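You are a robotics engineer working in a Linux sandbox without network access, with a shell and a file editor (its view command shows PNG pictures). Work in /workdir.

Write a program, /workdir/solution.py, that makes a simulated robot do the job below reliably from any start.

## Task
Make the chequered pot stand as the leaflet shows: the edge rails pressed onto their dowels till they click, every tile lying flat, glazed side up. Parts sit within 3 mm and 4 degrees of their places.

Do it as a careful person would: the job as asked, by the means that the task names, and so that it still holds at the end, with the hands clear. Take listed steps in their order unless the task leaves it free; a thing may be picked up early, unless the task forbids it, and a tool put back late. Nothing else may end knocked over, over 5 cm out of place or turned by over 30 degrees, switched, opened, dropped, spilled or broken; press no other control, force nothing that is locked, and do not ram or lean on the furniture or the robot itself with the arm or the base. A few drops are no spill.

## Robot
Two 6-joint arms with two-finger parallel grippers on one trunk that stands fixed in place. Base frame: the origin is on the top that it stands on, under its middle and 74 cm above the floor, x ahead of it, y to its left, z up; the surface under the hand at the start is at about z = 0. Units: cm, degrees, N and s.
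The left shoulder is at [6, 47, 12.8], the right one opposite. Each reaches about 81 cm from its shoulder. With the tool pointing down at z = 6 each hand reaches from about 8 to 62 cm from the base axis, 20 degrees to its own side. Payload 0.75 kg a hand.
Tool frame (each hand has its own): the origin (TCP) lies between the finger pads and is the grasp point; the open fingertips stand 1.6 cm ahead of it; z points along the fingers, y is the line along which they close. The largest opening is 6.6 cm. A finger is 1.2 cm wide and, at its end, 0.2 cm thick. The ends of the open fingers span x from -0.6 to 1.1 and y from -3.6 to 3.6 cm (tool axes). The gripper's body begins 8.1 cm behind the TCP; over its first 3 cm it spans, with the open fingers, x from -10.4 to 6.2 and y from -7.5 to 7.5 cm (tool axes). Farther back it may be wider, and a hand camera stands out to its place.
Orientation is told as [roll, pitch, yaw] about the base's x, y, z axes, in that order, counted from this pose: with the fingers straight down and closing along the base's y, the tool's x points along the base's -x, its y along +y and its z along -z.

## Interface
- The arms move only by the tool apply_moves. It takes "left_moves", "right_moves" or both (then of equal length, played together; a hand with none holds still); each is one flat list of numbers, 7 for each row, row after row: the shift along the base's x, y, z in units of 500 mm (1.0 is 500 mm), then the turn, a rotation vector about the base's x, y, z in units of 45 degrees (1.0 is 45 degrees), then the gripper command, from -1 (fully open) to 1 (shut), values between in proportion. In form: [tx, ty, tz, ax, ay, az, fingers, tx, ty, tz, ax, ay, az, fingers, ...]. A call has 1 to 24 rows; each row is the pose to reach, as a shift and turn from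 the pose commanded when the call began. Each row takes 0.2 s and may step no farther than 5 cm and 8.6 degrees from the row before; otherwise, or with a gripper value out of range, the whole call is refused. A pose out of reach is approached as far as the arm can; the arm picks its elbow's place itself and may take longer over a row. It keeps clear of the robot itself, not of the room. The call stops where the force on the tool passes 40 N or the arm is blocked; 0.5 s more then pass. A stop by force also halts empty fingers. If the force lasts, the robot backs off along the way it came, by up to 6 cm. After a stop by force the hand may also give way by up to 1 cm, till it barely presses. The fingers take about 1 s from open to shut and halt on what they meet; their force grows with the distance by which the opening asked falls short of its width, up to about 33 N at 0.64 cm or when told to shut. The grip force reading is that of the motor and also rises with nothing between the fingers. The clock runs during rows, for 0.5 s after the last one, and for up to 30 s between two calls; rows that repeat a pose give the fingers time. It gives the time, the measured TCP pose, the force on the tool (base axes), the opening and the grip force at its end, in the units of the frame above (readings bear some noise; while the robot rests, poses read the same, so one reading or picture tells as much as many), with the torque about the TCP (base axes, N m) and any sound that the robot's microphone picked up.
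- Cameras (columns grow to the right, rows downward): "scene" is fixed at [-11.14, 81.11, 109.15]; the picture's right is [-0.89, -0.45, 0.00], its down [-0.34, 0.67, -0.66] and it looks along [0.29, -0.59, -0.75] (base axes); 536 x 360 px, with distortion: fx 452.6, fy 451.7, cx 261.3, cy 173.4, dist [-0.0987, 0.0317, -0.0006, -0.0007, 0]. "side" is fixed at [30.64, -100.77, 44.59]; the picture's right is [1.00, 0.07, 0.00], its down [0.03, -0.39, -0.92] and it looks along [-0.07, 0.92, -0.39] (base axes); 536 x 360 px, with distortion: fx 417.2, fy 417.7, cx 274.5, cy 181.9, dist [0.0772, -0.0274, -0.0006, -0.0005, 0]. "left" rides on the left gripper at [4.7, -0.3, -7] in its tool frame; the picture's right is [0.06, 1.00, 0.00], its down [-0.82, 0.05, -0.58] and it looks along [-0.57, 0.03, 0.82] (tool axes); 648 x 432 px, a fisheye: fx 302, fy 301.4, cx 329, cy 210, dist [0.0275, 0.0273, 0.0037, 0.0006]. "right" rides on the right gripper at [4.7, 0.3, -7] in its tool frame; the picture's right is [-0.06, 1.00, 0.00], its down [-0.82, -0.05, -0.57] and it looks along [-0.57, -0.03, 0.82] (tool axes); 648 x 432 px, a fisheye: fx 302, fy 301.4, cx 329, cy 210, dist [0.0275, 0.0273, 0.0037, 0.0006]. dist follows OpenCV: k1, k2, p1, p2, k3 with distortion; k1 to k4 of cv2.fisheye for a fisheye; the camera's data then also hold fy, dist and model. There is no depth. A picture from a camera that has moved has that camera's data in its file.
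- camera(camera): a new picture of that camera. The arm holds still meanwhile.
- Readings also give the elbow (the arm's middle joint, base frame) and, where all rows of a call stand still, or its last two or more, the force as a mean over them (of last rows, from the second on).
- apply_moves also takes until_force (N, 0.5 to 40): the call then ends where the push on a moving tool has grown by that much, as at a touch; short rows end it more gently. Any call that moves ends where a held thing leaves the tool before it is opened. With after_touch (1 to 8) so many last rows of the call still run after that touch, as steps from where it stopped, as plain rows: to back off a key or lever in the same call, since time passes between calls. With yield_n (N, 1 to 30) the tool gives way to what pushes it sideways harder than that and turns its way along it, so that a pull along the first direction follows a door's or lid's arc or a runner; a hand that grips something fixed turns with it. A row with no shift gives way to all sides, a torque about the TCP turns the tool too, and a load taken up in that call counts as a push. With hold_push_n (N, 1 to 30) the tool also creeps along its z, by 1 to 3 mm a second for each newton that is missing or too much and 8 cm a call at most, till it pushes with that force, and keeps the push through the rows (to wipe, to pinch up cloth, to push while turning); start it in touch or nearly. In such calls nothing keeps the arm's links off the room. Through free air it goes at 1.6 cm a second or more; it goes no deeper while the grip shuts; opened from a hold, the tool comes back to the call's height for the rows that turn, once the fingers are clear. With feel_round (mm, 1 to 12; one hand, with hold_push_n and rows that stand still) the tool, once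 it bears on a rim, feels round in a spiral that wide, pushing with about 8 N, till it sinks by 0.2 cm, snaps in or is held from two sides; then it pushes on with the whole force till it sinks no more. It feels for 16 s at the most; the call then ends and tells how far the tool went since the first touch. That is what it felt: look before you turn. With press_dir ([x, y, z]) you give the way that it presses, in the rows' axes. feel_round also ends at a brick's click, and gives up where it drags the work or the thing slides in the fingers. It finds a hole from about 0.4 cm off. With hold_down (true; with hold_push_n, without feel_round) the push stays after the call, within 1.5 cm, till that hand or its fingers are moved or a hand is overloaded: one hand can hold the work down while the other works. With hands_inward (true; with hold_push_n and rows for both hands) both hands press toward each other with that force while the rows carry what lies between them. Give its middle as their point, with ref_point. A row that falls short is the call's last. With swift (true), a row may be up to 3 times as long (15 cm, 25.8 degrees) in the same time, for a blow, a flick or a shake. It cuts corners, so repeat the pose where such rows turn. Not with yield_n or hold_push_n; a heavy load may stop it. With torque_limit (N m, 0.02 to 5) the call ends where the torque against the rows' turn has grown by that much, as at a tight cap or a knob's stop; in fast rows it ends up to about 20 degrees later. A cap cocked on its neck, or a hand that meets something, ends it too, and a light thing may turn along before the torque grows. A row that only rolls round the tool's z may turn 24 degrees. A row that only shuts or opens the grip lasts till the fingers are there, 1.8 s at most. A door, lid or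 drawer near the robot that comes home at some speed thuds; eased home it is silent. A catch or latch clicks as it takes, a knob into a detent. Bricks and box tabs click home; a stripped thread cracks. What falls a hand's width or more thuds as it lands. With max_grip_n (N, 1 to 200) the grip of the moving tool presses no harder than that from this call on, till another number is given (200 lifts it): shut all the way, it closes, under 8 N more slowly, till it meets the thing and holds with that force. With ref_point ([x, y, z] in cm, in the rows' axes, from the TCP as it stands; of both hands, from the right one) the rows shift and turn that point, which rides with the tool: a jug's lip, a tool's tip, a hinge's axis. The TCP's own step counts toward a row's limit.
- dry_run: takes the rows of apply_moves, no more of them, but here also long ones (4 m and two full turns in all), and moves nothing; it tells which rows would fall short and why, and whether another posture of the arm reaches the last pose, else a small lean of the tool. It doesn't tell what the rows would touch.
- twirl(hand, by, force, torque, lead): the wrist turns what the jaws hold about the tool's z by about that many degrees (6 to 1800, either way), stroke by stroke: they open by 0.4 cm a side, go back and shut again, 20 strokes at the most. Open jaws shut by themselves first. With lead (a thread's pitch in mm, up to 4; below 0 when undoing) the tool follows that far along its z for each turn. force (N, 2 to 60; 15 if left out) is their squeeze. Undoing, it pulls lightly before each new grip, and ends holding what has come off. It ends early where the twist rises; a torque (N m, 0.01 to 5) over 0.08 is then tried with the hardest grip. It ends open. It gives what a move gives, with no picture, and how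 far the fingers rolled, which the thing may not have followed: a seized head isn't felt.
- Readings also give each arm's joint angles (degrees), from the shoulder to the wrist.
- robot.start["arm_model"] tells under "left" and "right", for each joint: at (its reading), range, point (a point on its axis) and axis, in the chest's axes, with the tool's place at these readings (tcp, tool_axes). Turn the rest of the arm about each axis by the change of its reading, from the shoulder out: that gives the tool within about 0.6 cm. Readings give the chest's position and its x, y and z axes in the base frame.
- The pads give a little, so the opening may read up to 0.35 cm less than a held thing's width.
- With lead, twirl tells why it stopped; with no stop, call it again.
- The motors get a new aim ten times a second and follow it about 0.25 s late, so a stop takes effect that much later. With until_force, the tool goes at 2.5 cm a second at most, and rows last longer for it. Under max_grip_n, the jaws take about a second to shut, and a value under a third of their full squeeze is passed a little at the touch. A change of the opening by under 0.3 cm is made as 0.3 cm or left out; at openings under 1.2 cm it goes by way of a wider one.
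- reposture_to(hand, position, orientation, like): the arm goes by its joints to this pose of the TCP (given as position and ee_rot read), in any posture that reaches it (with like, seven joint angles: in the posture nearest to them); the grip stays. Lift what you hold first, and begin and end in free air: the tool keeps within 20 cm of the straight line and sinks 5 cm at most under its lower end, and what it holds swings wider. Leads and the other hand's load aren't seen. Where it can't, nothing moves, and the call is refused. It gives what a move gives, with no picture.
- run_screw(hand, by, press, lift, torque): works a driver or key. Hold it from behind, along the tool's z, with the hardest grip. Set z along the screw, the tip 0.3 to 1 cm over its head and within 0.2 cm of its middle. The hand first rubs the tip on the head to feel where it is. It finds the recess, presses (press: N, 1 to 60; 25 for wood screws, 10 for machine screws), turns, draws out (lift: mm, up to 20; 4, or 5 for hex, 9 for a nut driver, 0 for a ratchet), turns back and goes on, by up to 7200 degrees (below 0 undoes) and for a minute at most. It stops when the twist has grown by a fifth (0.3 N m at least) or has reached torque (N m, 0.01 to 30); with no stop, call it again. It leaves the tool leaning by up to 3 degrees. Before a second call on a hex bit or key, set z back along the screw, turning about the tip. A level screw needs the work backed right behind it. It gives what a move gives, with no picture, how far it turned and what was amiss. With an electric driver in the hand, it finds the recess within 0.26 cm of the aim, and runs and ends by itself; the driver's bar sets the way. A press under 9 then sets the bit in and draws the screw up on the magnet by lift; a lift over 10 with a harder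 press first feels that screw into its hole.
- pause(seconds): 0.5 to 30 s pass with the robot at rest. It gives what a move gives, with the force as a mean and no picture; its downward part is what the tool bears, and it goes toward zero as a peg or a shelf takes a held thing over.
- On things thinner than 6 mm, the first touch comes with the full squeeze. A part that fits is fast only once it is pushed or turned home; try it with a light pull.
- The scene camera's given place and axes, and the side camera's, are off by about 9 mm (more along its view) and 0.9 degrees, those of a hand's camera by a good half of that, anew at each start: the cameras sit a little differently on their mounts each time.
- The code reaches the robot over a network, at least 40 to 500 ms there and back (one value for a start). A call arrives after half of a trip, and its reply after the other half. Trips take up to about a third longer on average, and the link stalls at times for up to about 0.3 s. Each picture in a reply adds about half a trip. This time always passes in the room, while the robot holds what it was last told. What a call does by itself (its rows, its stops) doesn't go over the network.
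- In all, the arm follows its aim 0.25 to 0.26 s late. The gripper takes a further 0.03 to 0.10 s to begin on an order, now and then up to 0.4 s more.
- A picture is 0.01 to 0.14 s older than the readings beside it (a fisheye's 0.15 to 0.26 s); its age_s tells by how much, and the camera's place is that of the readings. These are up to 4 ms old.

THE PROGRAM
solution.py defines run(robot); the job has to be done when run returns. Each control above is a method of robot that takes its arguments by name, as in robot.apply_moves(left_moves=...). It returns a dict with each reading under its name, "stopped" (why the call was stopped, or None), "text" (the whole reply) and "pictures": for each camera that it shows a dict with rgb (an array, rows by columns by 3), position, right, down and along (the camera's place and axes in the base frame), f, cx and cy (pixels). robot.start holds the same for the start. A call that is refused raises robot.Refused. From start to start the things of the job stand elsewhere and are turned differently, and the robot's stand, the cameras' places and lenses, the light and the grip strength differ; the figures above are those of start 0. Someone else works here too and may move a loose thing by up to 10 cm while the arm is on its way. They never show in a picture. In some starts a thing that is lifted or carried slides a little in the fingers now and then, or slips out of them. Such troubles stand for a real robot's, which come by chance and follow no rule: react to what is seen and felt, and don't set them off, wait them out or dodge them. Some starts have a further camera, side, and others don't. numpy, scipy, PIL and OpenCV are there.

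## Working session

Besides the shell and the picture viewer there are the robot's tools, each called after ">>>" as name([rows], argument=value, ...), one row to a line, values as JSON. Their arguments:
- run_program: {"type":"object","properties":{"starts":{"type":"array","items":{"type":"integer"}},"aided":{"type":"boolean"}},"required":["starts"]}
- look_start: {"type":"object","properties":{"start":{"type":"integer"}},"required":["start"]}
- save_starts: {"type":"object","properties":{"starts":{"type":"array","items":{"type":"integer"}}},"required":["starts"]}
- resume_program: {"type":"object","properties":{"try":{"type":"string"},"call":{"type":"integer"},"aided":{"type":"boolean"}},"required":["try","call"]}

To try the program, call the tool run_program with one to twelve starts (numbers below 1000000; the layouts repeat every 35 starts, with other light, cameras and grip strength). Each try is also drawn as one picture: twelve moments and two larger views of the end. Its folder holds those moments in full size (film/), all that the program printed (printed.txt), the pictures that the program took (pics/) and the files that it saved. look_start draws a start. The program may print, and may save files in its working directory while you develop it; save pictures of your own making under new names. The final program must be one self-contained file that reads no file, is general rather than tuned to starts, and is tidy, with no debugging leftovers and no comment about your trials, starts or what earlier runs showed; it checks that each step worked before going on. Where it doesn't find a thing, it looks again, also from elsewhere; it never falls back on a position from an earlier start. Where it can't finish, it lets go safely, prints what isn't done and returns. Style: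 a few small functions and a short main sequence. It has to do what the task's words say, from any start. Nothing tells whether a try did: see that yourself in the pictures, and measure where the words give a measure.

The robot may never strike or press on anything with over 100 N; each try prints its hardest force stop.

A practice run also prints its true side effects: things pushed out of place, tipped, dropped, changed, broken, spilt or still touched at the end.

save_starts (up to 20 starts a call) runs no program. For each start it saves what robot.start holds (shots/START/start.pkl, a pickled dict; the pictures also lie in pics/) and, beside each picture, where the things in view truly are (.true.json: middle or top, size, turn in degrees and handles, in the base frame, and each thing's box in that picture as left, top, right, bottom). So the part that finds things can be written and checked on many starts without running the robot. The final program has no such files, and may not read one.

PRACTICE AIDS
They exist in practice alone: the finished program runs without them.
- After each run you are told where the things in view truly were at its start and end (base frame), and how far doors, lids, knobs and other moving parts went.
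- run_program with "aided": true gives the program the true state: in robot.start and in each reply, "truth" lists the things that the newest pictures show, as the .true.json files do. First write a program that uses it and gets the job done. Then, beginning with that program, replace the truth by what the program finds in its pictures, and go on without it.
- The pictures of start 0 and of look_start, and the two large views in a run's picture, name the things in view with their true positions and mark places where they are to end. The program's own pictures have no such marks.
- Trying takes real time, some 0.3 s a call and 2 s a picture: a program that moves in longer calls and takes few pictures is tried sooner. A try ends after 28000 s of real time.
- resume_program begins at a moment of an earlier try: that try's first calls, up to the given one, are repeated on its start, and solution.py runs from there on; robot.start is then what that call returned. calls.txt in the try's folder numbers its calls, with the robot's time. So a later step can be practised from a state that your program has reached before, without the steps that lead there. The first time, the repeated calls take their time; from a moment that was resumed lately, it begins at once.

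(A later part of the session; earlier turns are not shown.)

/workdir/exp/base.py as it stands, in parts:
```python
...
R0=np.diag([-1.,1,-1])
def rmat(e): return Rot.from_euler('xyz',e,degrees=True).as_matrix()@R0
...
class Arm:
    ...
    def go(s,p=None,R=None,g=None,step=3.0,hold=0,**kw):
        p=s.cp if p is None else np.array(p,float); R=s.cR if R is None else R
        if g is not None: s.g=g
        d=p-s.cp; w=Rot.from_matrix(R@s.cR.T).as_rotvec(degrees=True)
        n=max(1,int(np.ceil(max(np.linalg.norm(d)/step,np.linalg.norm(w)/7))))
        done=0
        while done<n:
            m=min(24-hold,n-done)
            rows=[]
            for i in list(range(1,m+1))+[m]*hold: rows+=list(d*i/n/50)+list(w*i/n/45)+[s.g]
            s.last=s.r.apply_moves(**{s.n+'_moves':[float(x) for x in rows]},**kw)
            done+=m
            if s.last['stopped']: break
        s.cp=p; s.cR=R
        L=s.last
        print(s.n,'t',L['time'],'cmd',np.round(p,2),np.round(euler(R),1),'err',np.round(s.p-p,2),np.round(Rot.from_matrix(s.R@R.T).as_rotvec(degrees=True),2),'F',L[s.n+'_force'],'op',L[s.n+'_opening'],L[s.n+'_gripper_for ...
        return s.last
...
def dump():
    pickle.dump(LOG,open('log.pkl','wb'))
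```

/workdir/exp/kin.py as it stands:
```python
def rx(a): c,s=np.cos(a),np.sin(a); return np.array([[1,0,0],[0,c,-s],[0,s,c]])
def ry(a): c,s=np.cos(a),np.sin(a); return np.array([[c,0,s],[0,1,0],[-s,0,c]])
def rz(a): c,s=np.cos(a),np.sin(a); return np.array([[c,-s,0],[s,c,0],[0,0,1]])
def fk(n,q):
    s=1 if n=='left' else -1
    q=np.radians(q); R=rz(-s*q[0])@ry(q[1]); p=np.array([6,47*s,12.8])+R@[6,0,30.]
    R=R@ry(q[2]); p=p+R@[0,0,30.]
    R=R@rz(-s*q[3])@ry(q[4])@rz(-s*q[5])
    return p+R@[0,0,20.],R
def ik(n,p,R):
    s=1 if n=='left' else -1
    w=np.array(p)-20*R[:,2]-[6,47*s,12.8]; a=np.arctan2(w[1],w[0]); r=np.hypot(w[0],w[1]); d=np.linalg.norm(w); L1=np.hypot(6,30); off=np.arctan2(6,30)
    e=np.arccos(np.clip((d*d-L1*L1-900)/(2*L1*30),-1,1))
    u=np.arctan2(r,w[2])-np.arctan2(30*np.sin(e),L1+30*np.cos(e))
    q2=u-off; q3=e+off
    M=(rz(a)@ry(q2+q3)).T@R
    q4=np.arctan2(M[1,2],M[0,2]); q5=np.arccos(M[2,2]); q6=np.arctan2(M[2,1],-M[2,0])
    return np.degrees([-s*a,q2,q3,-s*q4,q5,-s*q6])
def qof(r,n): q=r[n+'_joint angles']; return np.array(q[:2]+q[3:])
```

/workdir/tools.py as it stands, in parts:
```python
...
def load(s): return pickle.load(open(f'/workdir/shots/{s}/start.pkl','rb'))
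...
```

```bash
cd /workdir; cat fitboard.py; cat ba5.py; cat hid.py; cat shots/0/pics/000_scene.true.json | head -c 2500
```

```text
exec(open('/workdir/exp/base.py').read()); exec(open('/workdir/exp/kin.py').read())
from tools import *; from vis1 import *
np.set_printoptions(linewidth=200,suppress=True,precision=3)
PAR=np.array([5.2,5.2,.17,.3,19.5,24.8,1.4])
def solids(par):
    px,py,hw,h,W,L,th,oi,orr,oo,oh=par; S=[]
    sec=lambda k,last:((-hw,0),(hw,0),(0,h)) if 0<k<last else [(a*(1 if k else -1),b) for a,b in ((oi,0),(oo,0),(orr,oh))]
    for i in range(4):
        x=(i-1.5)*px; S.append(('rib',np.array([[x+a,y,b] for y in(-2*py,2*py) for a,b in sec(i,3)])))
    for j in range(5):
        y=(j-2)*py; S.append(('rib',np.array([[x,y+a,b] for x in(-1.5*px,1.5*px) for a,b in sec(j,4)])))
    S.append(('wood',box([0,0,-th/2],[W,L,th])))
    return S
def spec(par,eye):
    out=[]
    for k,(kind,V) in enumerate(solids(par)):
        idx=outline_idx(V,eye)
        for a,b in zip(idx,np.roll(idx,-1)):
            L=np.linalg.norm(V[b]-V[a])
            if L>3:
                n=int(L/.65); out+=[(k,a,b,t) for t in (np.arange(n)+.5)/n]
    return out
def points(par,sp):
    S=solids(par); A=np.array([S[k][1][a] for k,a,b,t in sp]); B=np.array([S[k][1][b] for k,a,b,t in sp]); t=np.array([s[3] for s in sp])[:,None]
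    return A+t*(B-A),(B-A)/np.linalg.norm(B-A,axis=1)[:,None],np.array([S[s[0]][0] for s in sp])
def visible(v,T,par,mask):
    sp=spec(par,inv(T)[:3,3]); P,D,K=points(par,sp); ok=inview(v,T,P)
    px=np.clip(v.proj(app(T,P)).astype(int),0,[647,431]); ok&=~mask[px[:,1],px[:,0]]
    ok&=~((P[:,1]<-12)&(abs(P[:,0])<3.5))
    return [s for s,o in zip(sp,ok) if o]
def track(v,T0,par,mask,steps=((12,5),(7,2.5),(4,1.2),(3,.7))):
    T=T0
    for reach,sc in steps:
        sp=visible(v,T,par,mask); P,D,K=points(par,sp)
        tgt,n,w=search(v,T,P,D,K,reach); T,res,H=solve(v,T,T0,np.array([2,2,2,.1,.1,.1]),P,tgt,n,w,sc)
    return T,sp,tgt,n,w,res
def coarse(v,T,par,mask,top=6):
    P,D,K=points(par,visible(v,T,par,mask)); P,D,K=P[::3],D[::3],K[::3]
    px,t,n=normals(v,T,P,D); f=tint(cv2.GaussianBlur(v.im,(0,0),2.5),'wood'); sg=np.where(K=='rib',-1,1)
    g=np.arange(-2.4,2.5,.2); S=np.stack(np.meshgrid(g,g,[-1.5,-.75,0,.75,1.5]),-1).reshape(-1,1,3)
    c=[]
    for a in (-4,-2,0,2,4):
        Ta=T@exp6(np.r_[0,0,0,0,0,np.radians(a)]); q=v.proj(app(Ta,P[None]+S))
        sc=(np.clip(sg*(samp(f,q-3*n)-samp(f,q+3*n)),-.05,.05)).mean(1)
        for i in np.argsort(-sc)[:2]: c.append((sc[i],Ta@pose(np.eye(3),S[i,0])))
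    return [T for s,T in sorted(c,key=lambda x:-x[0])[:top]]
if __name__=='__main__':
  recs=[]
  for st,yb in ((0,-5),(1,5)):
    L=pickle.load(open(f'runs/005_start{st}/log.pkl','rb')); r0=load(st); X={}
    for n in ('left','right'):
        v=View(r0['pictures'][n]); X0=inv(pose(rmat(r0[n+'_ee_rot']),r0[n+'_position']))@v.T; X[n]=(X0,)+mount(v,X0,6.59); print(n,X[n][2])
    for tag,n,r in L:
        v=View(r['pictures'][n]); X0,X1,_=X[n]; mask=finger_mask(v,X1,6.59); Tt=v.T@inv(X0)
        T0=inv(Tt@X1)@pose(np.eye(3),[37,yb,2.7])
        best=max((track(v,T,PAR,mask) for T in coarse(v,T0,PAR,mask)),key=lambda o:(o[4]*(abs(o[5])<1.2)).sum())
        recs.append(dict(st=st,tag=tag,n=n,v=v,X=X1,Tt=Tt,mask=mask,T=best[0],score=np.mean(best[4]*(abs(best[5])<1.2)),r={k:x for k,x in r.items() if k!='pictures'}))
  print(np.sort([r['score'] for r in recs]).round(2))
  ims=[]
  for r in recs[:3]+recs[38:41]:
    T,sp,tgt,n,w,res=track(r['v'],r['T'],PAR,r['mask'],((3,.7),)); ims.append(draw(r['v'],T,points(PAR,sp)[0],tgt,w,k=1.3))
  sheet(ims,2,'v/a.png')
  for r in recs: r['v']=r['v'].c; r['mask']=None
  pickle.dump(recs,open('recs.pkl','wb'))
import fitboard
from fitboard import *
recs=pickle.load(open('recs4.pkl','rb'))
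for r in recs: r['v']=View(r['v']); r['mask']=finger_mask(r['v'],r['X'],6.59); r['T']=r['T']@pose(np.eye(3),[0,0,-.32])
par=np.array([.14,.32,.5,19.6,24.8,1.0,0]); free=[0,1,3,4,6]
def solids(par):
    hw,h1,h2,W,L,th,oy=par; S=[]; sec=((-hw,0),(hw,0),(-hw,h1),(hw,h1),(0,h2))
    for x in (-7.8,-2.6,2.6,7.8): S.append(('rib',np.array([[x+a,y,b] for y in(-10.4,10.4) for a,b in sec])))
    for y in (-10.4,-5.2,0,5.2,10.4): S.append(('rib',np.array([[x,y+a,b] for x in(-7.8,7.8) for a,b in sec])))
    S.append(('wood',box([0,oy,-th/2],[W,L,th])))
    return S
fitboard.solids=solids
vis_all=fitboard.visible
def visible(v,T,par,mask):
    sp=vis_all(v,T,par,mask); P,D,K=points(par,sp); e=inv(T)[:3,3]-P
    sl=abs(e[:,0]*D[:,1]-e[:,1]*D[:,0])/e[:,2]
    return [s for s,k,a,p in zip(sp,K,sl,P) if (k!='rib' and p[2]>-.1) or (k=='rib' and (a<.1 or (a<.4 and p[2]>.1)))]
fitboard.visible=visible
use=[r for r in recs if r['tag']=='board']
for it in range(4):
    N=len(free); Hs=np.eye(N); bs=np.zeros(N); rr=[]
    for r in use:
        v=r['v']
        T,sp,tgt,n,w,res=track(v,r['T'],par,r['mask'],((5,2),(4,1.))); r['T']=T; r['score']=np.mean(w*(abs(res)<1.2))
        f=lambda par,T:((v.proj(app(T,points(par,sp)[0]))-tgt)*n).sum(1)
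        res=f(par,T); W=w/(1+(res/1.5)**2)**2; rr.append(np.median(abs(res[w>.5])))
        Jp=np.stack([(f(par,T@exp6(e*1e-4))-res)/1e-4 for e in np.eye(6)],1)
        Jf=np.stack([(f(par+np.eye(7)[j]*1e-4,T)-res)/1e-4 for j in free],1)
        A=Jp.T@(Jp*W[:,None])+np.eye(6); B=Jp.T@(Jf*W[:,None]); a=Jp.T@(W*res)
        Hs+=Jf.T@(Jf*W[:,None])-B.T@np.linalg.solve(A,B); bs+=Jf.T@(W*res)-B.T@np.linalg.solve(A,a)
    par[free]-=np.linalg.solve(Hs,bs)
    print(par,np.median(rr),np.mean([r['score'] for r in use]))
out=[]
for r in recs:
    T,sp,tgt,n,w,res=track(r['v'],r['T'],par,r['mask'],((5,2),(4,1.))); out.append({**r,'T':T,'v':r['v'].c,'mask':None,'score':np.mean(w*(abs(res)<1.2))})
pickle.dump(out,open('recs5.pkl','wb'))
outs=[]
for which in ('rib','edge'):
  acc=np.zeros((50,161,3)); cnt=np.zeros(50)
  for r in use:
    if r['score']<.8: continue
    v=r['v']; T=r['T']; eye=inv(T)[:3,3]
    for ax,lines,ts in ((0,(np.arange(4)-1.5)*5.2,np.arange(-9,9,.53)),(1,(np.arange(5)-2)*5.2,np.arange(-7,7,.53))):
      if which=='edge': lines=[[-9.8,9.8],[12.4]][ax]
      for k,c in enumerate(lines):
        sg=np.sign(c-eye[ax]) if which=='rib' else -np.sign(c)
        for t in ts:
            P=np.zeros((161,3)); P[:,ax]=c+sg*np.linspace(-.8,.8,161); P[:,1-ax]=t
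            if np.linalg.norm(P[80]-eye)>20 or not inview(v,T,P[[0,-1]]).all(): continue
            px=v.proj(app(T,P))
            if r['mask'][px[::20,1].astype(int),px[::20,0].astype(int)].any(): continue
            b=int(np.floor((sg*(P[80,ax]-eye[ax])/eye[2]+(0 if which=='rib' else .8))/.03))
            if 0<=b<50: acc[b]+=samp(v.im,px[None])[0]; cnt[b]+=1
  im=acc/np.maximum(cnt,1)[:,None,None]; im=np.clip((im-im[:,[0,-1]].mean((1,2))[:,None,None])*(2 if which=='rib' else 1)+140,0,255).astype(np.uint8)
  im=cv2.resize(im,(805,600),interpolation=cv2.INTER_NEAREST)
  for x in range(0,161,10): cv2.line(im,(x*5+2,0),(x*5+2,15 if x!=80 else 720),(255,0,0),1)
  for y in range(0,51,5): cv2.putText(im,'%.2f'%(y*.03-(0 if which=='rib' else .8)),(0,y*12+4),0,.4,(0,0,0),1)
  outs.append(im)
sheet(outs,2,'v/a.png')
from fitboard import *
np.set_printoptions(linewidth=200,suppress=True,precision=2)
recs=pickle.load(open('recs5.pkl','rb'))
for st,yb in ((0,-5),(1,5)):
  B=pose(np.eye(3),[37,yb,2.4])
  for n in ('right','left'):
    print(st,n); k=0
    for r in recs:
        if r['st']!=st or r['n']!=n: continue
        Tt=r['Tt']; Tr=B@inv(r['T'])@inv(r['X']); q=ik(n,Tt[:3,3],Tt[:3,:3]); k+=1
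        if (k<12 or k>26) and (st==0 or n=='left'): print(r['tag'],q.round(0),'dp',Tr[:3,3]-Tt[:3,3],'dR',Rot.from_matrix(Tr[:3,:3]@Tt[:3,:3].T).as_rotvec(degrees=True),'dq',ik(n,Tr[:3,3],Tr[:3,:3])-q,round(r['score'],2))
{"time_s": 0.0, "things": [{"name": "blue tile", "centre": [18.1, 33.3, 1.5], "size": [4.8, 4.8, 1.2], "yaw": 0.0, "tilt": 23, "foot_top_z": [0.0, 3.0], "box": [230, 271, 246, 296]}, {"name": "green tile", "centre": [32.5, 31.5, 1.8], "size": [4.8, 4.8, 1.2], "yaw": -86.0, "tilt": 0, "foot_top_z": [1.2, 2.4], "box": [187, 245, 210, 266]}, {"name": "blue tile", "centre": [15.3, -32.8, 0.6], "size": [4.8, 4.8, 1.2], "yaw": -100.0, "tilt": 0, "foot_top_z": [0.0, 1.2], "box": [331, 125, 349, 140]}, {"name": "green tile", "centre": [16.8, -9.9, 1.3], "size": [4.8, 4.8, 1.2], "yaw": 13.0, "tilt": 14, "foot_top_z": [0.0, 2.6], "box": [302, 165, 319, 183]}, {"name": "blue tile", "centre": [32.5, 23.5, 1.8], "size": [4.8, 4.8, 1.2], "yaw": -88.0, "tilt": 0, "foot_top_z": [1.2, 2.4], "box": [202, 224, 225, 245]}, {"name": "green tile", "centre": [35.0, -49.8, 1.8], "size": [4.8, 4.8, 1.2], "yaw": 96.0, "tilt": 0, "foot_top_z": [1.2, 2.4], "box": [299, 81, 315, 93]}, {"name": "blue tile", "centre": [35.1, -42.0, 1.8], "size": [4.8, 4.8, 1.2], "yaw": 86.0, "tilt": 0, "foot_top_z": [1.2, 2.4], "box": [289, 92, 307, 105]}, {"name": "green tile", "centre": [16.2, 5.1, 1.2], "size": [4.8, 4.8, 1.2], "yaw": 52.0, "tilt": 12, "foot_top_z": [0.0, 2.5], "box": [282, 200, 304, 218]}, {"name": "blue tile", "centre": [32.5, 15.5, 1.8], "size": [4.8, 4.8, 1.2], "yaw": -91.0, "tilt": 0, "foot_top_z": [1.2, 2.4], "box": [216, 209, 232, 224]}, {"name": "green tile", "centre": [32.5, -29.5, 1.8], "size": [4.8, 4.8, 1.2], "yaw": -92.0, "tilt": 0, "foot_top_z": [1.2, 2.4], "box": [282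, 114, 300, 128]}, {"name": "blue tile", "centre": [8.0, -15.7, 0.6], "size": [4.8, 4.8, 1.2], "yaw": 136.0, "tilt": 0, "foot_top_z": [0.0, 1.2], "box": [333, 165, 353, 181]}, {"name": "green tile", "centre": [3.7, 14.6, 0.6], "size": [4.8, 4.8, 1.2], "yaw": 101.0, "tilt": 0, "foot_top_z": [0.0, 1.2], "box": [310, 242, 331, 261]}, {"name": "long edge rail", "centre": [41.5, 22.8, 1.8], "size": [24.8, 1.8, 1.1], "yaw": -90.0, "tilt": 0, "foot_top_z": [1.2, 2.3], "box": [161, 189, 213, 256]}, {"name": "long edge rail", "centre": [47.0, 22.8, 1.8], "size": [24.8, 1.8, 1.1], "yaw": -90.0, "tilt": 0, "foot_top_z": [1.2, 2.3], "box": [145, 183, 197, 248]}, {"name": "short edge rail", "centre": [41.5, -37.0, 1.8], "size": [1.8, 15.9, 1.1], "yaw": 0.0, "tilt": 0, "foot_top_z": [1.2, 2.3], "box": [265, 87, 288, 115]}, {"name": "short edge rail", "centre": [47.0, -37.0, 1.8], "size": [1.8, 15.9, 1.1], "yaw": 0.0, "t
```

View /workdir/start0/pics/000_scene.png

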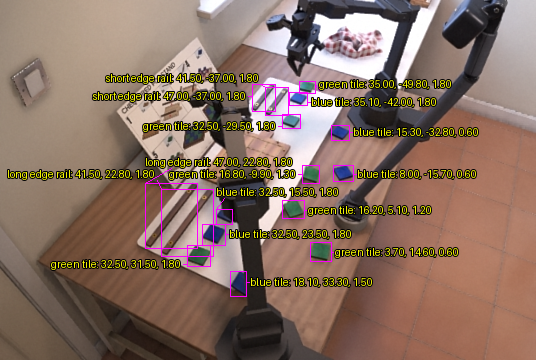

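View /workdir/start0/pics/000_left.png

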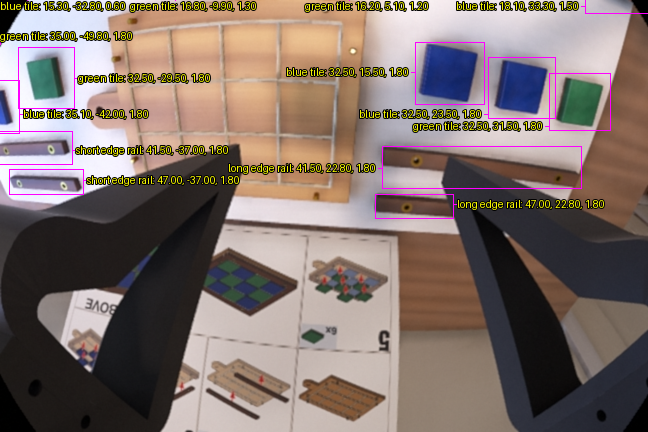

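View /workdir/start0/pics/000_side.png

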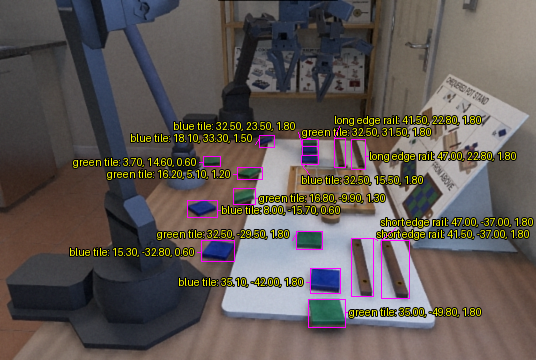

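```bash
cd /workdir; cat > jd.py <<'E'
exec(open('/workdir/exp/base.py').read()); exec(open('/workdir/exp/kin.py').read())
np.set_printoptions(linewidth=220,suppress=True,precision=2)
for st in (0,1):
    J=pickle.load(open(f'runs/005_start{st}/joints.pkl','rb'))
    for n in ('right','left'):
        for j in range(6):
            R=[(q,r) for nn,jj,q,r in J if nn==n and jj==j]
            q0=R[-1][0]
            print(st,n,j,'cmd',np.array([q[j]-q0[j] for q,r in R])) if (st==0 and n=='right' and j in(0,3)) else None
            print(st,n,j,'err',np.array([qof(r,n)[j]-q[j] for q,r in R]))
print(J[0][3]['text'])
print(J[0][3].keys())
E
python jd.py; head -30 runs/005_start0/calls.txt | cut -c1-200
```

```text
0 right 0 cmd [ 1.5   1.25  1.    0.75  0.5   0.25  0.   -1.5  -1.25 -1.   -0.75 -0.5  -0.25  0.  ]
0 right 0 err [-0.1   0.25  0.1   0.05  0.    0.05  0.    0.3  -0.05 -0.1  -0.25 -0.2  -0.15 -0.2 ]
0 right 1 err [-1.01 -0.66 -0.41 -0.16  0.09  0.34  0.59  1.39  0.84  0.59  0.34  0.09 -0.16 -0.41]
0 right 2 err [0.67 1.12 1.37 1.52 1.37 1.62 1.37 1.47 1.22 0.97 0.82 0.77 0.92 0.87]
0 right 3 cmd [ 3.   2.5  2.   1.5  1.   0.5  0.  -3.  -2.5 -2.  -1.5 -1.  -0.5  0. ]
0 right 3 err [-0.3  0.1  0.4  0.1  0.4  0.6  0.2  0.5  0.   0.   0.1 -0.2 -0.1 -0.1]
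0 right 4 err [-1.35 -0.65 -0.25 -0.45 -0.05 -0.25 -0.45 -0.15 -0.95 -1.05 -1.15 -1.25 -0.85 -0.85]
0 right 5 err [-0.4  0.1  0.2  0.2  0.3  0.1  0.   0.2 -0.3 -0.2 -0.5 -0.3 -0.5 -0.3]
0 left 0 err [-0.28 -0.03  0.02  0.07  0.12  0.07  0.12  0.12 -0.23 -0.18 -0.13 -0.18 -0.13 -0.18]
0 left 1 err [-1.91 -1.66 -1.31 -1.06 -0.81 -0.56 -0.31  0.89  0.64  0.29  0.04 -0.21 -0.46 -0.81]
0 left 2 err [2.37 2.52 2.17 2.22 2.47 2.72 2.47 2.67 2.52 2.37 2.72 2.47 2.42 1.97]
0 left 3 err [-0.3  0.1  0.3  0.   0.3  0.   0.3  0.4 -0.1  0.  -0.5 -0.3 -0.2  0. ]
0 left 4 err [-1.66 -0.76 -0.66 -1.46 -1.56 -1.16 -1.56 -0.96 -1.96 -1.56 -1.86 -1.46 -1.46 -1.16]
0 left 5 err [-0.58 -0.08  0.22  0.22  0.12  0.22  0.12  0.02 -0.28 -0.48 -0.58 -0.38 -0.38 -0.28]
1 right 0 err [-0.1   0.25  0.3   0.15  0.2   0.25  0.4   0.3  -0.05  0.   -0.05  0.   -0.05 -0.1 ]
1 right 1 err [-1.1  -0.75 -0.5  -0.15  0.1   0.25  0.5   1.6   1.35  1.    0.75  0.5   0.25  0.  ]
1 right 2 err [0.81 1.26 1.61 1.76 2.01 2.06 1.91 2.21 1.86 1.71 1.56 1.41 1.86 1.61]
1 right 3 err [-0.3  0.1  0.   0.2  0.   0.3  0.1  0.4 -0.2 -0.5 -0.3 -0.1 -0.4 -0.3]
1 right 4 err [-1.61 -1.01 -0.41 -0.41 -1.01 -0.71 -0.41 -0.81 -1.11 -1.51 -1.11 -1.21 -1.41 -1.31]
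1 right 5 err [-0.4  0.2  0.2  0.3  0.3  0.4  0.3  0.2 -0.3 -0.4 -0.5 -0.1 -0.3 -0.6]
1 left 0 err [-0.27 -0.02  0.23  0.08  0.13  0.08  0.03  0.13 -0.22 -0.27 -0.32 -0.37 -0.22 -0.27]
1 left 1 err [-1.66 -1.41 -1.16 -0.91 -0.66 -0.41 -0.16  0.74  0.39  0.14 -0.11 -0.36 -0.61 -0.86]
1 left 2 err [1.08 1.53 1.68 1.63 1.68 1.83 1.68 1.58 1.33 1.08 1.03 0.98 1.13 1.18]
1 left 3 err [-0.1  0.5  0.6  0.7  0.6  0.6  0.5  0.7  0.2  0.1  0.1  0.   0.   0. ]
1 left 4 err [-0.62 -0.02  0.08  0.08  0.08  0.38 -0.42  0.18 -0.52 -1.12 -1.02 -1.02 -1.02 -1.02]
1 left 5 err [-0.37  0.13  0.03  0.23  0.23  0.23  0.23  0.23 -0.27 -0.47 -0.57 -0.47 -0.77 -0.47]
time: 99.3
left_position: [29.92, 40.1, 25.75]
left_ee_rot: [-0.9, 0.0, 0.0]
left_force: [0.4, -1.4, -0.6]
left_torque: [0.01, -0.02, 0.02]
left_opening: 6.59
left_gripper_force: 0.0
left_joint angles: [15.4, -20.7, 0.0, 105.4, 0.9, 95.1, 15.4]
left_elbow: [1.21, 48.29, 42.99]
right_position: [36.72, -4.59, 8.84]
right_ee_rot: [-0.2, -0.1, 1.3]
right_force: [-4.3, -7.6, -0.7]
right_torque: [0.2, -0.03, 0.03]
right_opening: 6.59
right_gripper_force: 0.0
right_joint angles: [54.1, 36.7, 0.0, 61.8, -0.1, 81.5, 52.8]
right_elbow: [19.29, -28.61, 33.3]
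right joints allow a turn about the tool's z of: [120.0, -220.0]
chest position: [-0.02, -0.0, 12.78]
chest axes: [[1.0, 0.0, 0.0], [0.0, 1.0, 0.0], [0.0, 0.0, 1.0]]
dict_keys(['stopped', 'text', 'time', 'left_position', 'left_ee_rot', 'left_force', 'left_torque', 'left_opening', 'left_gripper_force', 'left_joint angles', 'left_elbow', 'right_position', 'right_ee_rot', 'right_force', 'right_torque', 'right_opening', 'right_gripper_force', 'right_joint angles', 'right_elbow', "right joints allow a turn about the tool's z of", 'chest position', 'chest axes', 'pictures'])
1 3.0 s apply_moves
2 4.5 s apply_moves
3 6.7 s apply_moves
4 11.8 s apply_moves
5 11.9 s camera
6 13.7 s apply_moves
7 13.7 s camera
8 17.7 s apply_moves
9 17.8 s camera
10 19.2 s apply_moves
11 19.3 s camera
12 21.5 s apply_moves
13 21.5 s camera
14 24.9 s apply_moves
15 25.0 s camera
16 28.4 s apply_moves
17 28.4 s camera
18 30.2 s apply_moves
19 30.3 s camera
20 34.2 s apply_moves
21 34.3 s camera
22 36.3 s apply_moves
23 36.3 s camera
24 37.7 s apply_moves
25 37.8 s camera
26 39.4 s apply_moves
27 39.4 s camera
28 41.2 s apply_moves
29 41.2 s camera
30 46.2 s apply_moves
```

```bash
cd /workdir; sed -i 's/^        print(s.n/        if VERB: print(s.n/; s/^LOG=\[\]/LOG=[]; VERB=False/' exp/base.py; cat > exp/e3.py <<'E'
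def run(robot):
    A={'left':Arm(robot,'left'),'right':Arm(robot,'right')}
    J=[]; n='left'; a=A[n]
    A['right'].go([30,-40,25],rmat([0,0,0]))
    R=rz(np.radians(90))@R0
    R=rx(np.radians(-20))@R
    a.go([32,15,20],rmat([0,0,45])); a.go([37,5,8],R,hold=2)
    q0=ik(n,a.cp,a.cR); print(q0)
    def rec(tag,q,r): J.append((tag,q,{k:v for k,v in r.items() if k not in('truth','text')}))
    for i in range(4): rec('pause',q0,robot.pause(seconds=[.5,1,2,5][i]))
    for d in list(np.arange(0,2.5,.1))+list(np.arange(2.5,-.5,-.1)):
        q=q0+d*np.array([1,1,1,1,1,1.]); rec('ramp',q,a.go(*fk(n,q)))
    for i in range(4): rec('pause',q,robot.pause(seconds=[.5,1,2,5][i]))
    rng=np.random.default_rng(0)
    def rows(qs):
        out=[]
        for q in qs:
            p,R=fk(n,q); out+=list((p-a.cp)/50)+list(Rot.from_matrix(R@a.cR.T).as_rotvec(degrees=True)/45)+[-1]
        a.cp,a.cR=p,R
        return robot.apply_moves(left_moves=[float(x) for x in out])
    D=np.array([.2,1.2,.4,.35,.4,.35])
    for k in range(12):
        q=q0+rng.uniform(-1,1,6)
        rec('dither',q,rows([q+D*amp*s for amp,s in zip(np.repeat(np.linspace(2.2,0,12),2),np.tile([1,1,-1,-1],6))]))
    for k in range(12):
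        q=q0+rng.uniform(-1,1,6)
        rec('ramp1',q,rows([q-D*amp for amp in [4,4,3.5,3,2.5,2,1.5,1,.5,0]]))
    for k in range(12):
        q=q0+rng.uniform(-1,1,6)
        rec('step',q,rows([q-D*amp for amp in [5,5,5,0]]))
    pickle.dump(J,open('joints.pkl','wb'))
E
cat exp/base.py exp/kin.py exp/e3.py > solution.py
```

```text
(no output)
```

>>> run_program(starts=[0], aided=true)

```text
start 0: the program crashed; ended at 70 s after 67 calls; force stops 0; side effects: none; picture: runs/006_start0/film.png
truly, at the start (base frame, cm): blue tile middle [18.1, 33.3, 1.5], turned 0.0 degrees; green tile middle [32.5, 31.5, 1.8], turned -86.0 degrees; blue tile middle [15.3, -32.8, 0.6], turned -100.0 degrees; green tile middle [16.8, -9.9, 1.3], turned 13.0 degrees; blue tile middle [32.5, 23.5, 1.8], turned -88.0 degrees; green tile middle [35.0, -49.8, 1.8], turned 96.0 degrees; blue tile middle [35.1, -42.0, 1.8], turned 86.0 degrees; green tile middle [16.2, 5.1, 1.2], turned 52.0 degrees; blue tile middle [32.5, 15.5, 1.8], turned -91.0 degrees; green tile middle [32.5, -29.5, 1.8], turned -92.0 degrees; blue tile middle [8.0, -15.7, 0.6], turned 136.0 degrees; green tile middle [3.7, 14.6, 0.6], turned 101.0 degrees; long edge rail middle [41.5, 22.8, 1.8], turned -90.0 degrees; long edge rail middle [47.0, 22.8, 1.8], turned -90.0 degrees; short edge rail middle [41.5, -37.0, 1.8], turned 0.0 degrees; short edge rail middle [47.0, -37.0, 1.8], turned 0.0 degrees
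truly, at the end (base frame, cm): blue tile middle [18.1, 33.3, 1.5], turned 0.0 degrees; green tile middle [32.5, 31.5, 1.8], turned -86.0 degrees; blue tile middle [15.3, -32.8, 0.6], turned -100.0 degrees; green tile middle [16.8, -9.9, 1.3], turned 13.0 degrees; blue tile middle [32.5, 23.5, 1.8], turned -88.0 degrees; green tile middle [35.0, -49.8, 1.8], turned 96.0 degrees; blue tile middle [35.1, -42.0, 1.8], turned 86.0 degrees; green tile middle [16.2, 5.1, 1.2], turned 52.0 degrees; blue tile middle [32.5, 15.5, 1.8], turned -91.0 degrees; green tile middle [32.5, -29.5, 1.8], turned -92.0 degrees; blue tile middle [8.0, -15.7, 0.6], turned 136.0 degrees; green tile middle [3.7, 14.6, 0.6], turned 101.0 degrees; long edge rail middle [41.5, 22.8, 1.8], turned -90.0 degrees; long edge rail middle [47.0, 22.8, 1.8], turned -90.0 degrees; short edge rail middle [41.5, -37.0, 1.8], turned 0.0 degrees; short edge rail middle [47.0, -37.0, 1.8], turned 0.0 degrees
[ 48.59757442  26.3106909   83.64505869  15.8685549   55.81606289
 131.28321752]
Traceback (most recent call last):
  File "solution.py", line 79, in run
    rec('dither',q,rows([q+D*amp*s for amp,s in zip(np.repeat(np.linspace(2.2,0,12),2),np.tile([1,1,-1,-1],6))]))
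                   ~~~~^^^^^^^^^^^^^^^^^^^^^^^^^^^^^^^^^^^^^^^^^^^^^^^^^^^^^^^^^^^^^^^^^^^^^^^^^^^^^^^^^^^^^^^^^
  File "solution.py", line 75, in rows
    return robot.apply_moves(left_moves=[float(x) for x in out])
           ~~~~~~~~~~~~~~~~~^^^^^^^^^^^^^^^^^^^^^^^^^^^^^^^^^^^^
Refused: row 3 steps farther than a row can; nothing moved
```

```bash
cd /workdir; sed -i 's/np.linspace(2.2,0,12)/np.linspace(1.4,0,12)/; s/\[4,4,3.5,3,2.5,2,1.5,1,.5,0\]/[2,4,4,3.5,3,2.5,2,1.5,1,.5,0]/; s/\[5,5,5,0\]/[1.5,3,3,3,1.5,0]/' exp/e3.py; sed -i 's/q=q0+rng.uniform(-1,1,6)/q=q0+rng.uniform(-.5,.5,6)/' exp/e3.py; cat exp/base.py exp/kin.py exp/e3.py > solution.py
```

```text
(no output)
```

>>> run_program(starts=[0], aided=true)

```text
start 0: the program ran to its end; ended at 189 s after 102 calls; force stops 0; side effects: none; picture: runs/007_start0/film.png
truly, at the start (base frame, cm): blue tile middle [18.1, 33.3, 1.5], turned 0.0 degrees; green tile middle [32.5, 31.5, 1.8], turned -86.0 degrees; blue tile middle [15.3, -32.8, 0.6], turned -100.0 degrees; green tile middle [16.8, -9.9, 1.3], turned 13.0 degrees; blue tile middle [32.5, 23.5, 1.8], turned -88.0 degrees; green tile middle [35.0, -49.8, 1.8], turned 96.0 degrees; blue tile middle [35.1, -42.0, 1.8], turned 86.0 degrees; green tile middle [16.2, 5.1, 1.2], turned 52.0 degrees; blue tile middle [32.5, 15.5, 1.8], turned -91.0 degrees; green tile middle [32.5, -29.5, 1.8], turned -92.0 degrees; blue tile middle [8.0, -15.7, 0.6], turned 136.0 degrees; green tile middle [3.7, 14.6, 0.6], turned 101.0 degrees; long edge rail middle [41.5, 22.8, 1.8], turned -90.0 degrees; long edge rail middle [47.0, 22.8, 1.8], turned -90.0 degrees; short edge rail middle [41.5, -37.0, 1.8], turned 0.0 degrees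; short edge rail middle [47.0, -37.0, 1.8], turned 0.0 degrees
truly, at the end (base frame, cm): blue tile middle [18.1, 33.3, 1.5], turned 0.0 degrees; green tile middle [32.5, 31.5, 1.8], turned -86.0 degrees; blue tile middle [15.3, -32.8, 0.6], turned -100.0 degrees; green tile middle [16.8, -9.9, 1.3], turned 13.0 degrees; blue tile middle [32.5, 23.5, 1.8], turned -88.0 degrees; green tile middle [35.0, -49.8, 1.8], turned 96.0 degrees; blue tile middle [35.1, -42.0, 1.8], turned 86.0 degrees; green tile middle [16.2, 5.1, 1.2], turned 52.0 degrees; blue tile middle [32.5, 15.5, 1.8], turned -91.0 degrees; green tile middle [32.5, -29.5, 1.8], turned -92.0 degrees; blue tile middle [8.0, -15.7, 0.6], turned 136.0 degrees; green tile middle [3.7, 14.6, 0.6], turned 101.0 degrees; long edge rail middle [41.5, 22.8, 1.8], turned -90.0 degrees; long edge rail middle [47.0, 22.8, 1.8], turned -90.0 degrees; short edge rail middle [41.5, -37.0, 1.8], turned 0.0 degrees; short edge rail middle [47.0, -37.0, 1.8], turned 0.0 degrees
[ 48.59757442  26.3106909   83.64505869  15.8685549   55.81606289
 131.28321752]
```

```bash
cd /workdir; cat > jd.py <<'E'
exec(open('/workdir/exp/base.py').read()); exec(open('/workdir/exp/kin.py').read())
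np.set_printoptions(linewidth=220,suppress=True,precision=2)
import sys
J=pickle.load(open(sys.argv[1]+'/joints.pkl','rb')); n='left'; q0=J[0][1]
for tag,q,r in J:
    qq=ik(n,r[n+'_position'],rmat(r[n+'_ee_rot']))
    print(tag,r['time'],round(q[0]-q0[0],1),(qof(r,n)-q0) if tag in('ramp','pause') else '',qof(r,n)-q,np.array(r[n+'_position'])-fk(n,q)[0])
E
python jd.py runs/007_start0
```

```text
pause 7.5 0.0 [ 0.6  -1.01 -0.35 -2.27  1.28  1.82] [ 0.6  -1.01 -0.35 -2.27  1.28  1.82] [-0.18  0.31  0.89]
pause 9.1 0.0 [ 0.6  -1.01 -0.25 -2.27  1.28  1.82] [ 0.6  -1.01 -0.25 -2.27  1.28  1.82] [-0.2   0.31  0.85]
pause 11.6 0.0 [ 0.6  -0.91 -0.25 -2.27  1.28  1.82] [ 0.6  -0.91 -0.25 -2.27  1.28  1.82] [-0.21  0.33  0.76]
pause 17.2 0.0 [ 0.5  -0.81 -0.15 -2.17  1.18  1.82] [ 0.5  -0.81 -0.15 -2.17  1.18  1.82] [-0.23  0.34  0.62]
ramp 17.9 0.0 [ 0.5  -0.81 -0.15 -2.17  1.18  1.82] [ 0.5  -0.81 -0.15 -2.17  1.18  1.82] [-0.23  0.34  0.6 ]
ramp 18.7 0.1 [ 0.5  -0.81 -0.15 -2.17  0.98  1.82] [ 0.4  -0.91 -0.25 -2.27  0.88  1.72] [-0.03  0.32  0.75]
ramp 19.4 0.2 [ 0.6  -0.51 -0.15 -1.97  1.28  1.82] [ 0.4  -0.71 -0.35 -2.17  1.08  1.62] [0.01 0.38 0.68]
ramp 20.3 0.3 [ 0.8  -0.51  0.05 -1.97  1.28  1.92] [ 0.5  -0.81 -0.25 -2.27  0.98  1.62] [-0.07  0.31  0.72]
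ramp 21.0 0.4 [ 0.9  -0.31  0.05 -1.87  1.68  2.02] [ 0.5  -0.71 -0.35 -2.27  1.28  1.62] [-0.11  0.38  0.61]
ramp 21.8 0.5 [ 1.   -0.31  0.15 -1.77  1.68  2.12] [ 0.5  -0.81 -0.35 -2.27  1.18  1.62] [-0.06  0.29  0.74]
ramp 22.5 0.6 [ 1.   -0.31  0.35 -1.47  1.58  2.42] [ 0.4  -0.91 -0.25 -2.07  0.98  1.82] [-0.03  0.33  0.79]
ramp 23.3 0.7 [ 1.2  -0.01  0.35 -1.67  1.68  2.62] [ 0.5  -0.71 -0.35 -2.37  0.98  1.92] [-0.03  0.28  0.65]
ramp 24.0 0.8 [ 1.2  -0.01  0.45 -1.27  1.78  2.62] [ 0.4  -0.81 -0.35 -2.07  0.98  1.82] [0.01 0.23 0.77]
ramp 24.8 0.9 [ 1.4   0.09  0.45 -1.27  1.78  2.92] [ 0.5  -0.81 -0.45 -2.17  0.88  2.02] [-0.02  0.18  0.78]
ramp 25.5 1.0 [ 1.5   0.29  0.55 -1.07  2.08  2.92] [ 0.5  -0.71 -0.45 -2.07  1.08  1.92] [-0.03  0.19  0.74]
ramp 26.3 1.1 [ 1.5   0.29  0.85 -1.07  2.08  2.92] [ 0.4  -0.81 -0.25 -2.17  0.98  1.82] [0.02 0.31 0.73]
ramp 27.1 1.2 [ 1.8   0.29  0.95 -1.17  2.38  3.42] [ 0.6  -0.91 -0.25 -2.37  1.18  2.22] [-0.15  0.35  0.71]
ramp 27.8 1.3 [ 1.8   0.49  0.95 -0.77  2.48  3.42] [ 0.5  -0.81 -0.35 -2.07  1.18  2.12] [-0.11  0.27  0.74]
ramp 28.6 1.4 [ 1.9   0.49  1.05 -0.67  2.48  3.42] [ 0.5  -0.91 -0.35 -2.07  1.08  2.02] [-0.04  0.29  0.79]
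ramp 29.3 1.5 [ 2.1   0.69  1.15 -0.77  2.48  3.72] [ 0.6  -0.81 -0.35 -2.27  0.98  2.22] [-0.07  0.25  0.74]
ramp 30.1 1.6 [ 2.2   0.89  1.15 -0.57  2.98  3.72] [ 0.6  -0.71 -0.45 -2.17  1.38  2.12] [-0.15  0.3   0.7 ]
ramp 30.9 1.7 [ 2.2   0.89  1.25 -0.57  2.88  3.72] [ 0.5  -0.81 -0.45 -2.27  1.18  2.02] [-0.04  0.29  0.81]
ramp 31.6 1.8 [ 2.3   0.89  1.35 -0.17  2.88  3.62] [ 0.5  -0.91 -0.45 -1.97  1.08  1.82] [-0.02  0.22  0.85]
ramp 32.4 1.9 [ 2.3   0.89  1.45 -0.17  2.88  3.72] [ 0.4  -1.01 -0.45 -2.07  0.98  1.82] [0.06 0.23 0.96]
ramp 33.2 2.0 [ 2.4   1.09  1.55 -0.07  2.98  3.82] [ 0.4  -0.91 -0.45 -2.07  0.98  1.82] [0.07 0.18 0.92]
ramp 34.0 2.1 [2.5  1.09 1.85 0.13 2.98 3.92] [ 0.4  -1.01 -0.25 -1.97  0.88  1.82] [-0.02  0.25  0.86]
ramp 34.8 2.2 [2.7  1.19 1.95 0.03 2.98 4.12] [ 0.5  -1.01 -0.25 -2.17  0.78  1.92] [-0.01  0.18  0.91]
ramp 35.5 2.3 [2.7  1.29 1.95 0.33 2.98 4.12] [ 0.4  -1.01 -0.35 -1.97  0.68  1.82] [0.07 0.17 0.89]
ramp 36.4 2.4 [2.7  1.59 1.95 0.33 3.58 4.22] [ 0.3  -0.81 -0.45 -2.07  1.18  1.82] [0.05 0.33 0.7 ]
ramp 37.1 2.5 [3.   1.69 2.25 0.33 3.38 4.32] [ 0.5  -0.81 -0.25 -2.17  0.88  1.82] [-0.05  0.27  0.69]
ramp 37.9 2.4 [3.   1.69 2.25 0.33 3.48 4.32] [ 0.6  -0.71 -0.15 -2.07  1.08  1.92] [-0.25  0.3   0.52]
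ramp 38.6 2.3 [3.   1.69 2.15 0.33 3.68 4.22] [ 0.7  -0.61 -0.15 -1.97  1.38  1.92] [-0.36  0.33  0.43]
ramp 39.4 2.2 [2.9  1.69 2.15 0.23 3.48 4.02] [ 0.7  -0.51 -0.05 -1.97  1.28  1.82] [-0.41  0.32  0.31]
ramp 40.1 2.1 [2.9  1.69 1.95 0.13 3.48 4.02] [ 0.8  -0.41 -0.15 -1.97  1.38  1.92] [-0.46  0.31  0.26]
ramp 40.9 2.0 [2.8  1.69 1.75 0.03 3.38 3.92] [ 0.8  -0.31 -0.25 -1.97  1.38  1.92] [-0.42  0.26  0.21]
ramp 41.6 1.9 [ 2.7   1.69  1.45 -0.07  3.48  3.92] [ 0.8  -0.21 -0.45 -1.97  1.58  2.02] [-0.45  0.25  0.2 ]
ramp 42.4 1.8 [ 2.5   1.79  1.45 -0.27  3.48  3.82] [ 0.7  -0.01 -0.35 -2.07  1.68  2.02] [-0.44  0.32  0.07]
ramp 43.1 1.7 [ 2.4   1.79  1.35 -0.27  3.18  3.52] [ 0.7   0.09 -0.35 -1.97  1.48  1.82] [-0.45  0.28 -0.05]
ramp 43.9 1.6 [ 2.3   1.79  1.35 -0.27  2.98  3.52] [ 0.7   0.19 -0.25 -1.87  1.38  1.92] [-0.46  0.31 -0.16]
ramp 44.6 1.5 [ 2.1   1.79  1.35 -0.27  2.98  3.32] [ 0.6   0.29 -0.15 -1.77  1.48  1.82] [-0.49  0.4  -0.29]
ramp 45.4 1.4 [ 2.1   1.79  1.15 -0.87  2.98  3.32] [ 0.7   0.39 -0.25 -2.27  1.58  1.92] [-0.43  0.45 -0.39]
ramp 46.1 1.3 [ 2.1   1.69  1.15 -0.87  2.58  3.32] [ 0.8   0.39 -0.15 -2.17  1.28  2.02] [-0.49  0.38 -0.48]
ramp 46.9 1.2 [ 1.9   1.69  1.15 -0.87  2.58  3.02] [ 0.7   0.49 -0.05 -2.07  1.38  1.82] [-0.5   0.45 -0.6 ]
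ramp 47.6 1.1 [ 1.7   1.69  1.05 -0.87  2.58  2.92] [ 0.6   0.59 -0.05 -1.97  1.48  1.82] [-0.49  0.51 -0.68]
ramp 48.5 1.0 [ 1.7   1.69  0.75 -1.17  2.48  3.12] [ 0.7   0.69 -0.25 -2.17  1.48  2.12] [-0.46  0.45 -0.68]
ramp 49.2 0.9 [ 1.6   1.69  0.65 -1.27  2.38  3.02] [ 0.7   0.79 -0.25 -2.17  1.48  2.12] [-0.45  0.42 -0.78]
ramp 50.1 0.8 [ 1.5   1.69  0.45 -1.27  2.58  2.92] [ 0.7   0.89 -0.35 -2.07  1.78  2.12] [-0.52  0.41 -0.77]
ramp 51.0 0.7 [ 1.4   1.69  0.45 -1.57  1.88  2.82] [ 0.7   0.99 -0.25 -2.27  1.18  2.12] [-0.41  0.36 -0.89]
ramp 51.8 0.6 [ 1.3   1.69  0.45 -1.57  2.08  2.62] [ 0.7   1.09 -0.15 -2.17  1.48  2.02] [-0.52  0.44 -1.03]
ramp 52.5 0.5 [ 1.1   1.59  0.35 -1.37  1.98  2.12] [ 0.6   1.09 -0.15 -1.87  1.48  1.62] [-0.51  0.52 -1.15]
ramp 53.3 0.4 [ 1.1   1.59  0.35 -1.77  1.78  2.52] [ 0.7   1.19 -0.05 -2.17  1.38  2.12] [-0.53  0.54 -1.26]
ramp 54.0 0.3 [ 1.1   1.59  0.15 -1.87  1.48  2.42] [ 0.8   1.29 -0.15 -2.17  1.18  2.12] [-0.51  0.39 -1.28]
ramp 54.8 0.2 [ 0.9   1.59  0.05 -1.87  1.38  2.32] [ 0.7   1.39 -0.15 -2.07  1.18  2.12] [-0.53  0.43 -1.36]
ramp 55.5 0.1 [ 0.9   1.59  0.05 -2.07  1.38  2.32] [ 0.8   1.49 -0.05 -2.17  1.28  2.22] [-0.6   0.46 -1.49]
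ramp 56.3 0.0 [ 0.7   1.49 -0.15 -2.07  1.28  2.02] [ 0.7   1.49 -0.15 -2.07  1.28  2.02] [-0.5   0.43 -1.44]
ramp 57.0 -0.1 [ 0.6   1.49 -0.25 -2.07  1.28  2.02] [ 0.7   1.59 -0.15 -1.97  1.38  2.12] [-0.53  0.45 -1.53]
ramp 57.8 -0.2 [ 0.5   1.19 -0.35 -2.07  1.18  1.82] [ 0.7   1.39 -0.15 -1.87  1.38  2.02] [-0.51  0.41 -1.39]
ramp 58.5 -0.3 [ 0.4   1.19 -0.55 -2.27  1.18  1.82] [ 0.7   1.49 -0.25 -1.97  1.48  2.12] [-0.52  0.39 -1.41]
ramp 59.3 -0.4 [ 0.3   0.99 -0.55 -2.47  0.88  1.52] [ 0.7   1.39 -0.15 -2.07  1.28  1.92] [-0.47  0.39 -1.35]
pause 60.4 -0.4 [ 0.3   0.99 -0.65 -2.47  0.88  1.52] [ 0.7   1.39 -0.25 -2.07  1.28  1.92] [-0.45  0.38 -1.3 ]
pause 61.9 -0.4 [ 0.3   0.89 -0.65 -2.47  0.88  1.52] [ 0.7   1.29 -0.25 -2.07  1.28  1.92] [-0.44  0.36 -1.27]
pause 64.5 -0.4 [ 0.3   0.89 -0.65 -2.47  0.88  1.52] [ 0.7   1.29 -0.25 -2.07  1.28  1.92] [-0.39  0.35 -1.16]
pause 70.0 -0.4 [ 0.2   0.69 -0.75 -2.47  0.78  1.52] [ 0.6   1.09 -0.35 -2.07  1.18  1.92] [-0.35  0.34 -1.  ]
dither 75.3 0.1  [ 0.57  0.42 -0.49 -2.19  1.37  1.8 ] [-0.2   0.36 -0.31]
dither 80.7 0.1  [ 0.6   0.36 -0.49 -2.2   1.27  2.21] [-0.15  0.3  -0.24]
dither 86.1 0.4  [ 0.55  0.36 -0.47 -2.34  1.42  1.98] [-0.2   0.38 -0.25]
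dither 91.4 -0.2  [ 0.6   0.27 -0.27 -2.29  1.11  2.07] [-0.23  0.34 -0.25]
dither 96.8 0.1  [ 0.59  0.31 -0.34 -2.35  1.5   2.07] [-0.26  0.42 -0.31]
dither 102.1 0.2  [ 0.61  0.3  -0.28 -2.29  1.26  1.91] [-0.27  0.35 -0.3 ]
dither 107.5 -0.0  [ 0.52  0.4  -0.48 -2.13  1.21  1.89] [-0.2   0.32 -0.34]
dither 112.8 0.1  [ 0.61  0.45 -0.34 -2.16  1.06  2.19] [-0.21  0.28 -0.33]
dither 118.2 -0.4  [ 0.52  0.36 -0.33 -2.31  1.21  1.96] [-0.21  0.42 -0.36]
dither 123.5 -0.2  [ 0.57  0.44 -0.4  -2.46  1.35  2.26] [-0.25  0.42 -0.42]
dither 128.9 -0.1  [ 0.6   0.39 -0.44 -2.35  1.39  2.24] [-0.22  0.4  -0.33]
dither 134.2 -0.3  [ 0.5   0.35 -0.41 -2.07  1.25  1.89] [-0.21  0.31 -0.29]
ramp1 137.0 -0.1  [ 0.36 -0.87 -0.54 -2.19  1.06  1.82] [0.08 0.29 0.83]
ramp1 140.0 0.4  [ 0.45 -0.77 -0.5  -2.17  1.05  1.83] [0.02 0.24 0.82]
ramp1 142.7 -0.1  [ 0.39 -0.85 -0.66 -2.1   1.17  1.89] [0.04 0.2  0.91]
ramp1 145.5 0.4  [ 0.38 -0.88 -0.36 -2.33  1.    1.76] [0.02 0.3  0.84]
ramp1 148.2 -0.4  [ 0.45 -0.88 -0.63 -2.29  1.3   1.78] [0.02 0.26 0.93]
ramp1 151.0 0.3  [ 0.2  -0.83 -0.41 -2.01  0.94  1.49] [0.11 0.34 0.81]
ramp1 153.7 -0.5  [ 0.36 -0.74 -0.66 -2.2   0.96  2.  ] [0.12 0.18 0.94]
ramp1 156.5 0.3  [ 0.44 -0.62 -0.67 -2.13  1.14  1.85] [0.06 0.19 0.81]
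ramp1 159.2 -0.2  [ 0.36 -0.74 -0.71 -2.03  1.13  1.58] [0.11 0.24 0.88]
ramp1 162.0 0.4  [ 0.41 -0.74 -0.67 -2.26  1.    1.66] [0.13 0.22 0.89]
ramp1 164.7 0.3  [ 0.29 -0.77 -0.63 -2.08  0.97  1.59] [0.17 0.22 0.91]
ramp1 167.5 0.5  [ 0.34 -0.78 -0.7  -2.16  0.94  1.87] [0.13 0.2  0.94]
step 169.3 -0.1  [ 0.3  -0.82 -0.69 -2.19  1.07  1.79] [0.12 0.24 0.89]
step 171.1 -0.5  [ 0.39 -1.08 -0.42 -2.12  1.01  1.81] [0.06 0.26 1.01]
step 172.8 0.4  [ 0.36 -0.84 -0.71 -2.23  1.2   1.69] [0.14 0.24 1.01]
step 174.6 -0.0  [ 0.41 -0.79 -0.72 -2.58  1.01  2.15] [0.19 0.21 0.97]
step 176.3 0.4  [ 0.42 -0.72 -0.89 -2.46  1.07  2.13] [0.22 0.2  0.91]
step 178.1 0.4  [ 0.42 -0.82 -0.71 -2.33  0.96  2.07] [0.15 0.18 0.98]
step 179.8 0.4  [ 0.44 -0.76 -0.79 -2.34  0.87  1.95] [0.16 0.11 0.95]
step 181.6 -0.1  [ 0.41 -0.92 -0.51 -2.35  0.79  1.79] [0.14 0.24 0.94]
step 183.5 0.0  [ 0.38 -0.8  -0.63 -2.34  1.08  2.04] [0.13 0.25 0.9 ]
step 185.2 0.5  [ 0.42 -0.8  -0.76 -2.36  1.01  1.72] [0.15 0.17 0.96]
step 187.0 0.1  [ 0.42 -0.81 -0.81 -2.54  0.98  2.07] [0.19 0.18 1.01]
step 188.8 -0.3  [ 0.43 -0.7  -0.91 -2.39  1.1   1.82] [0.2  0.21 0.96]
```

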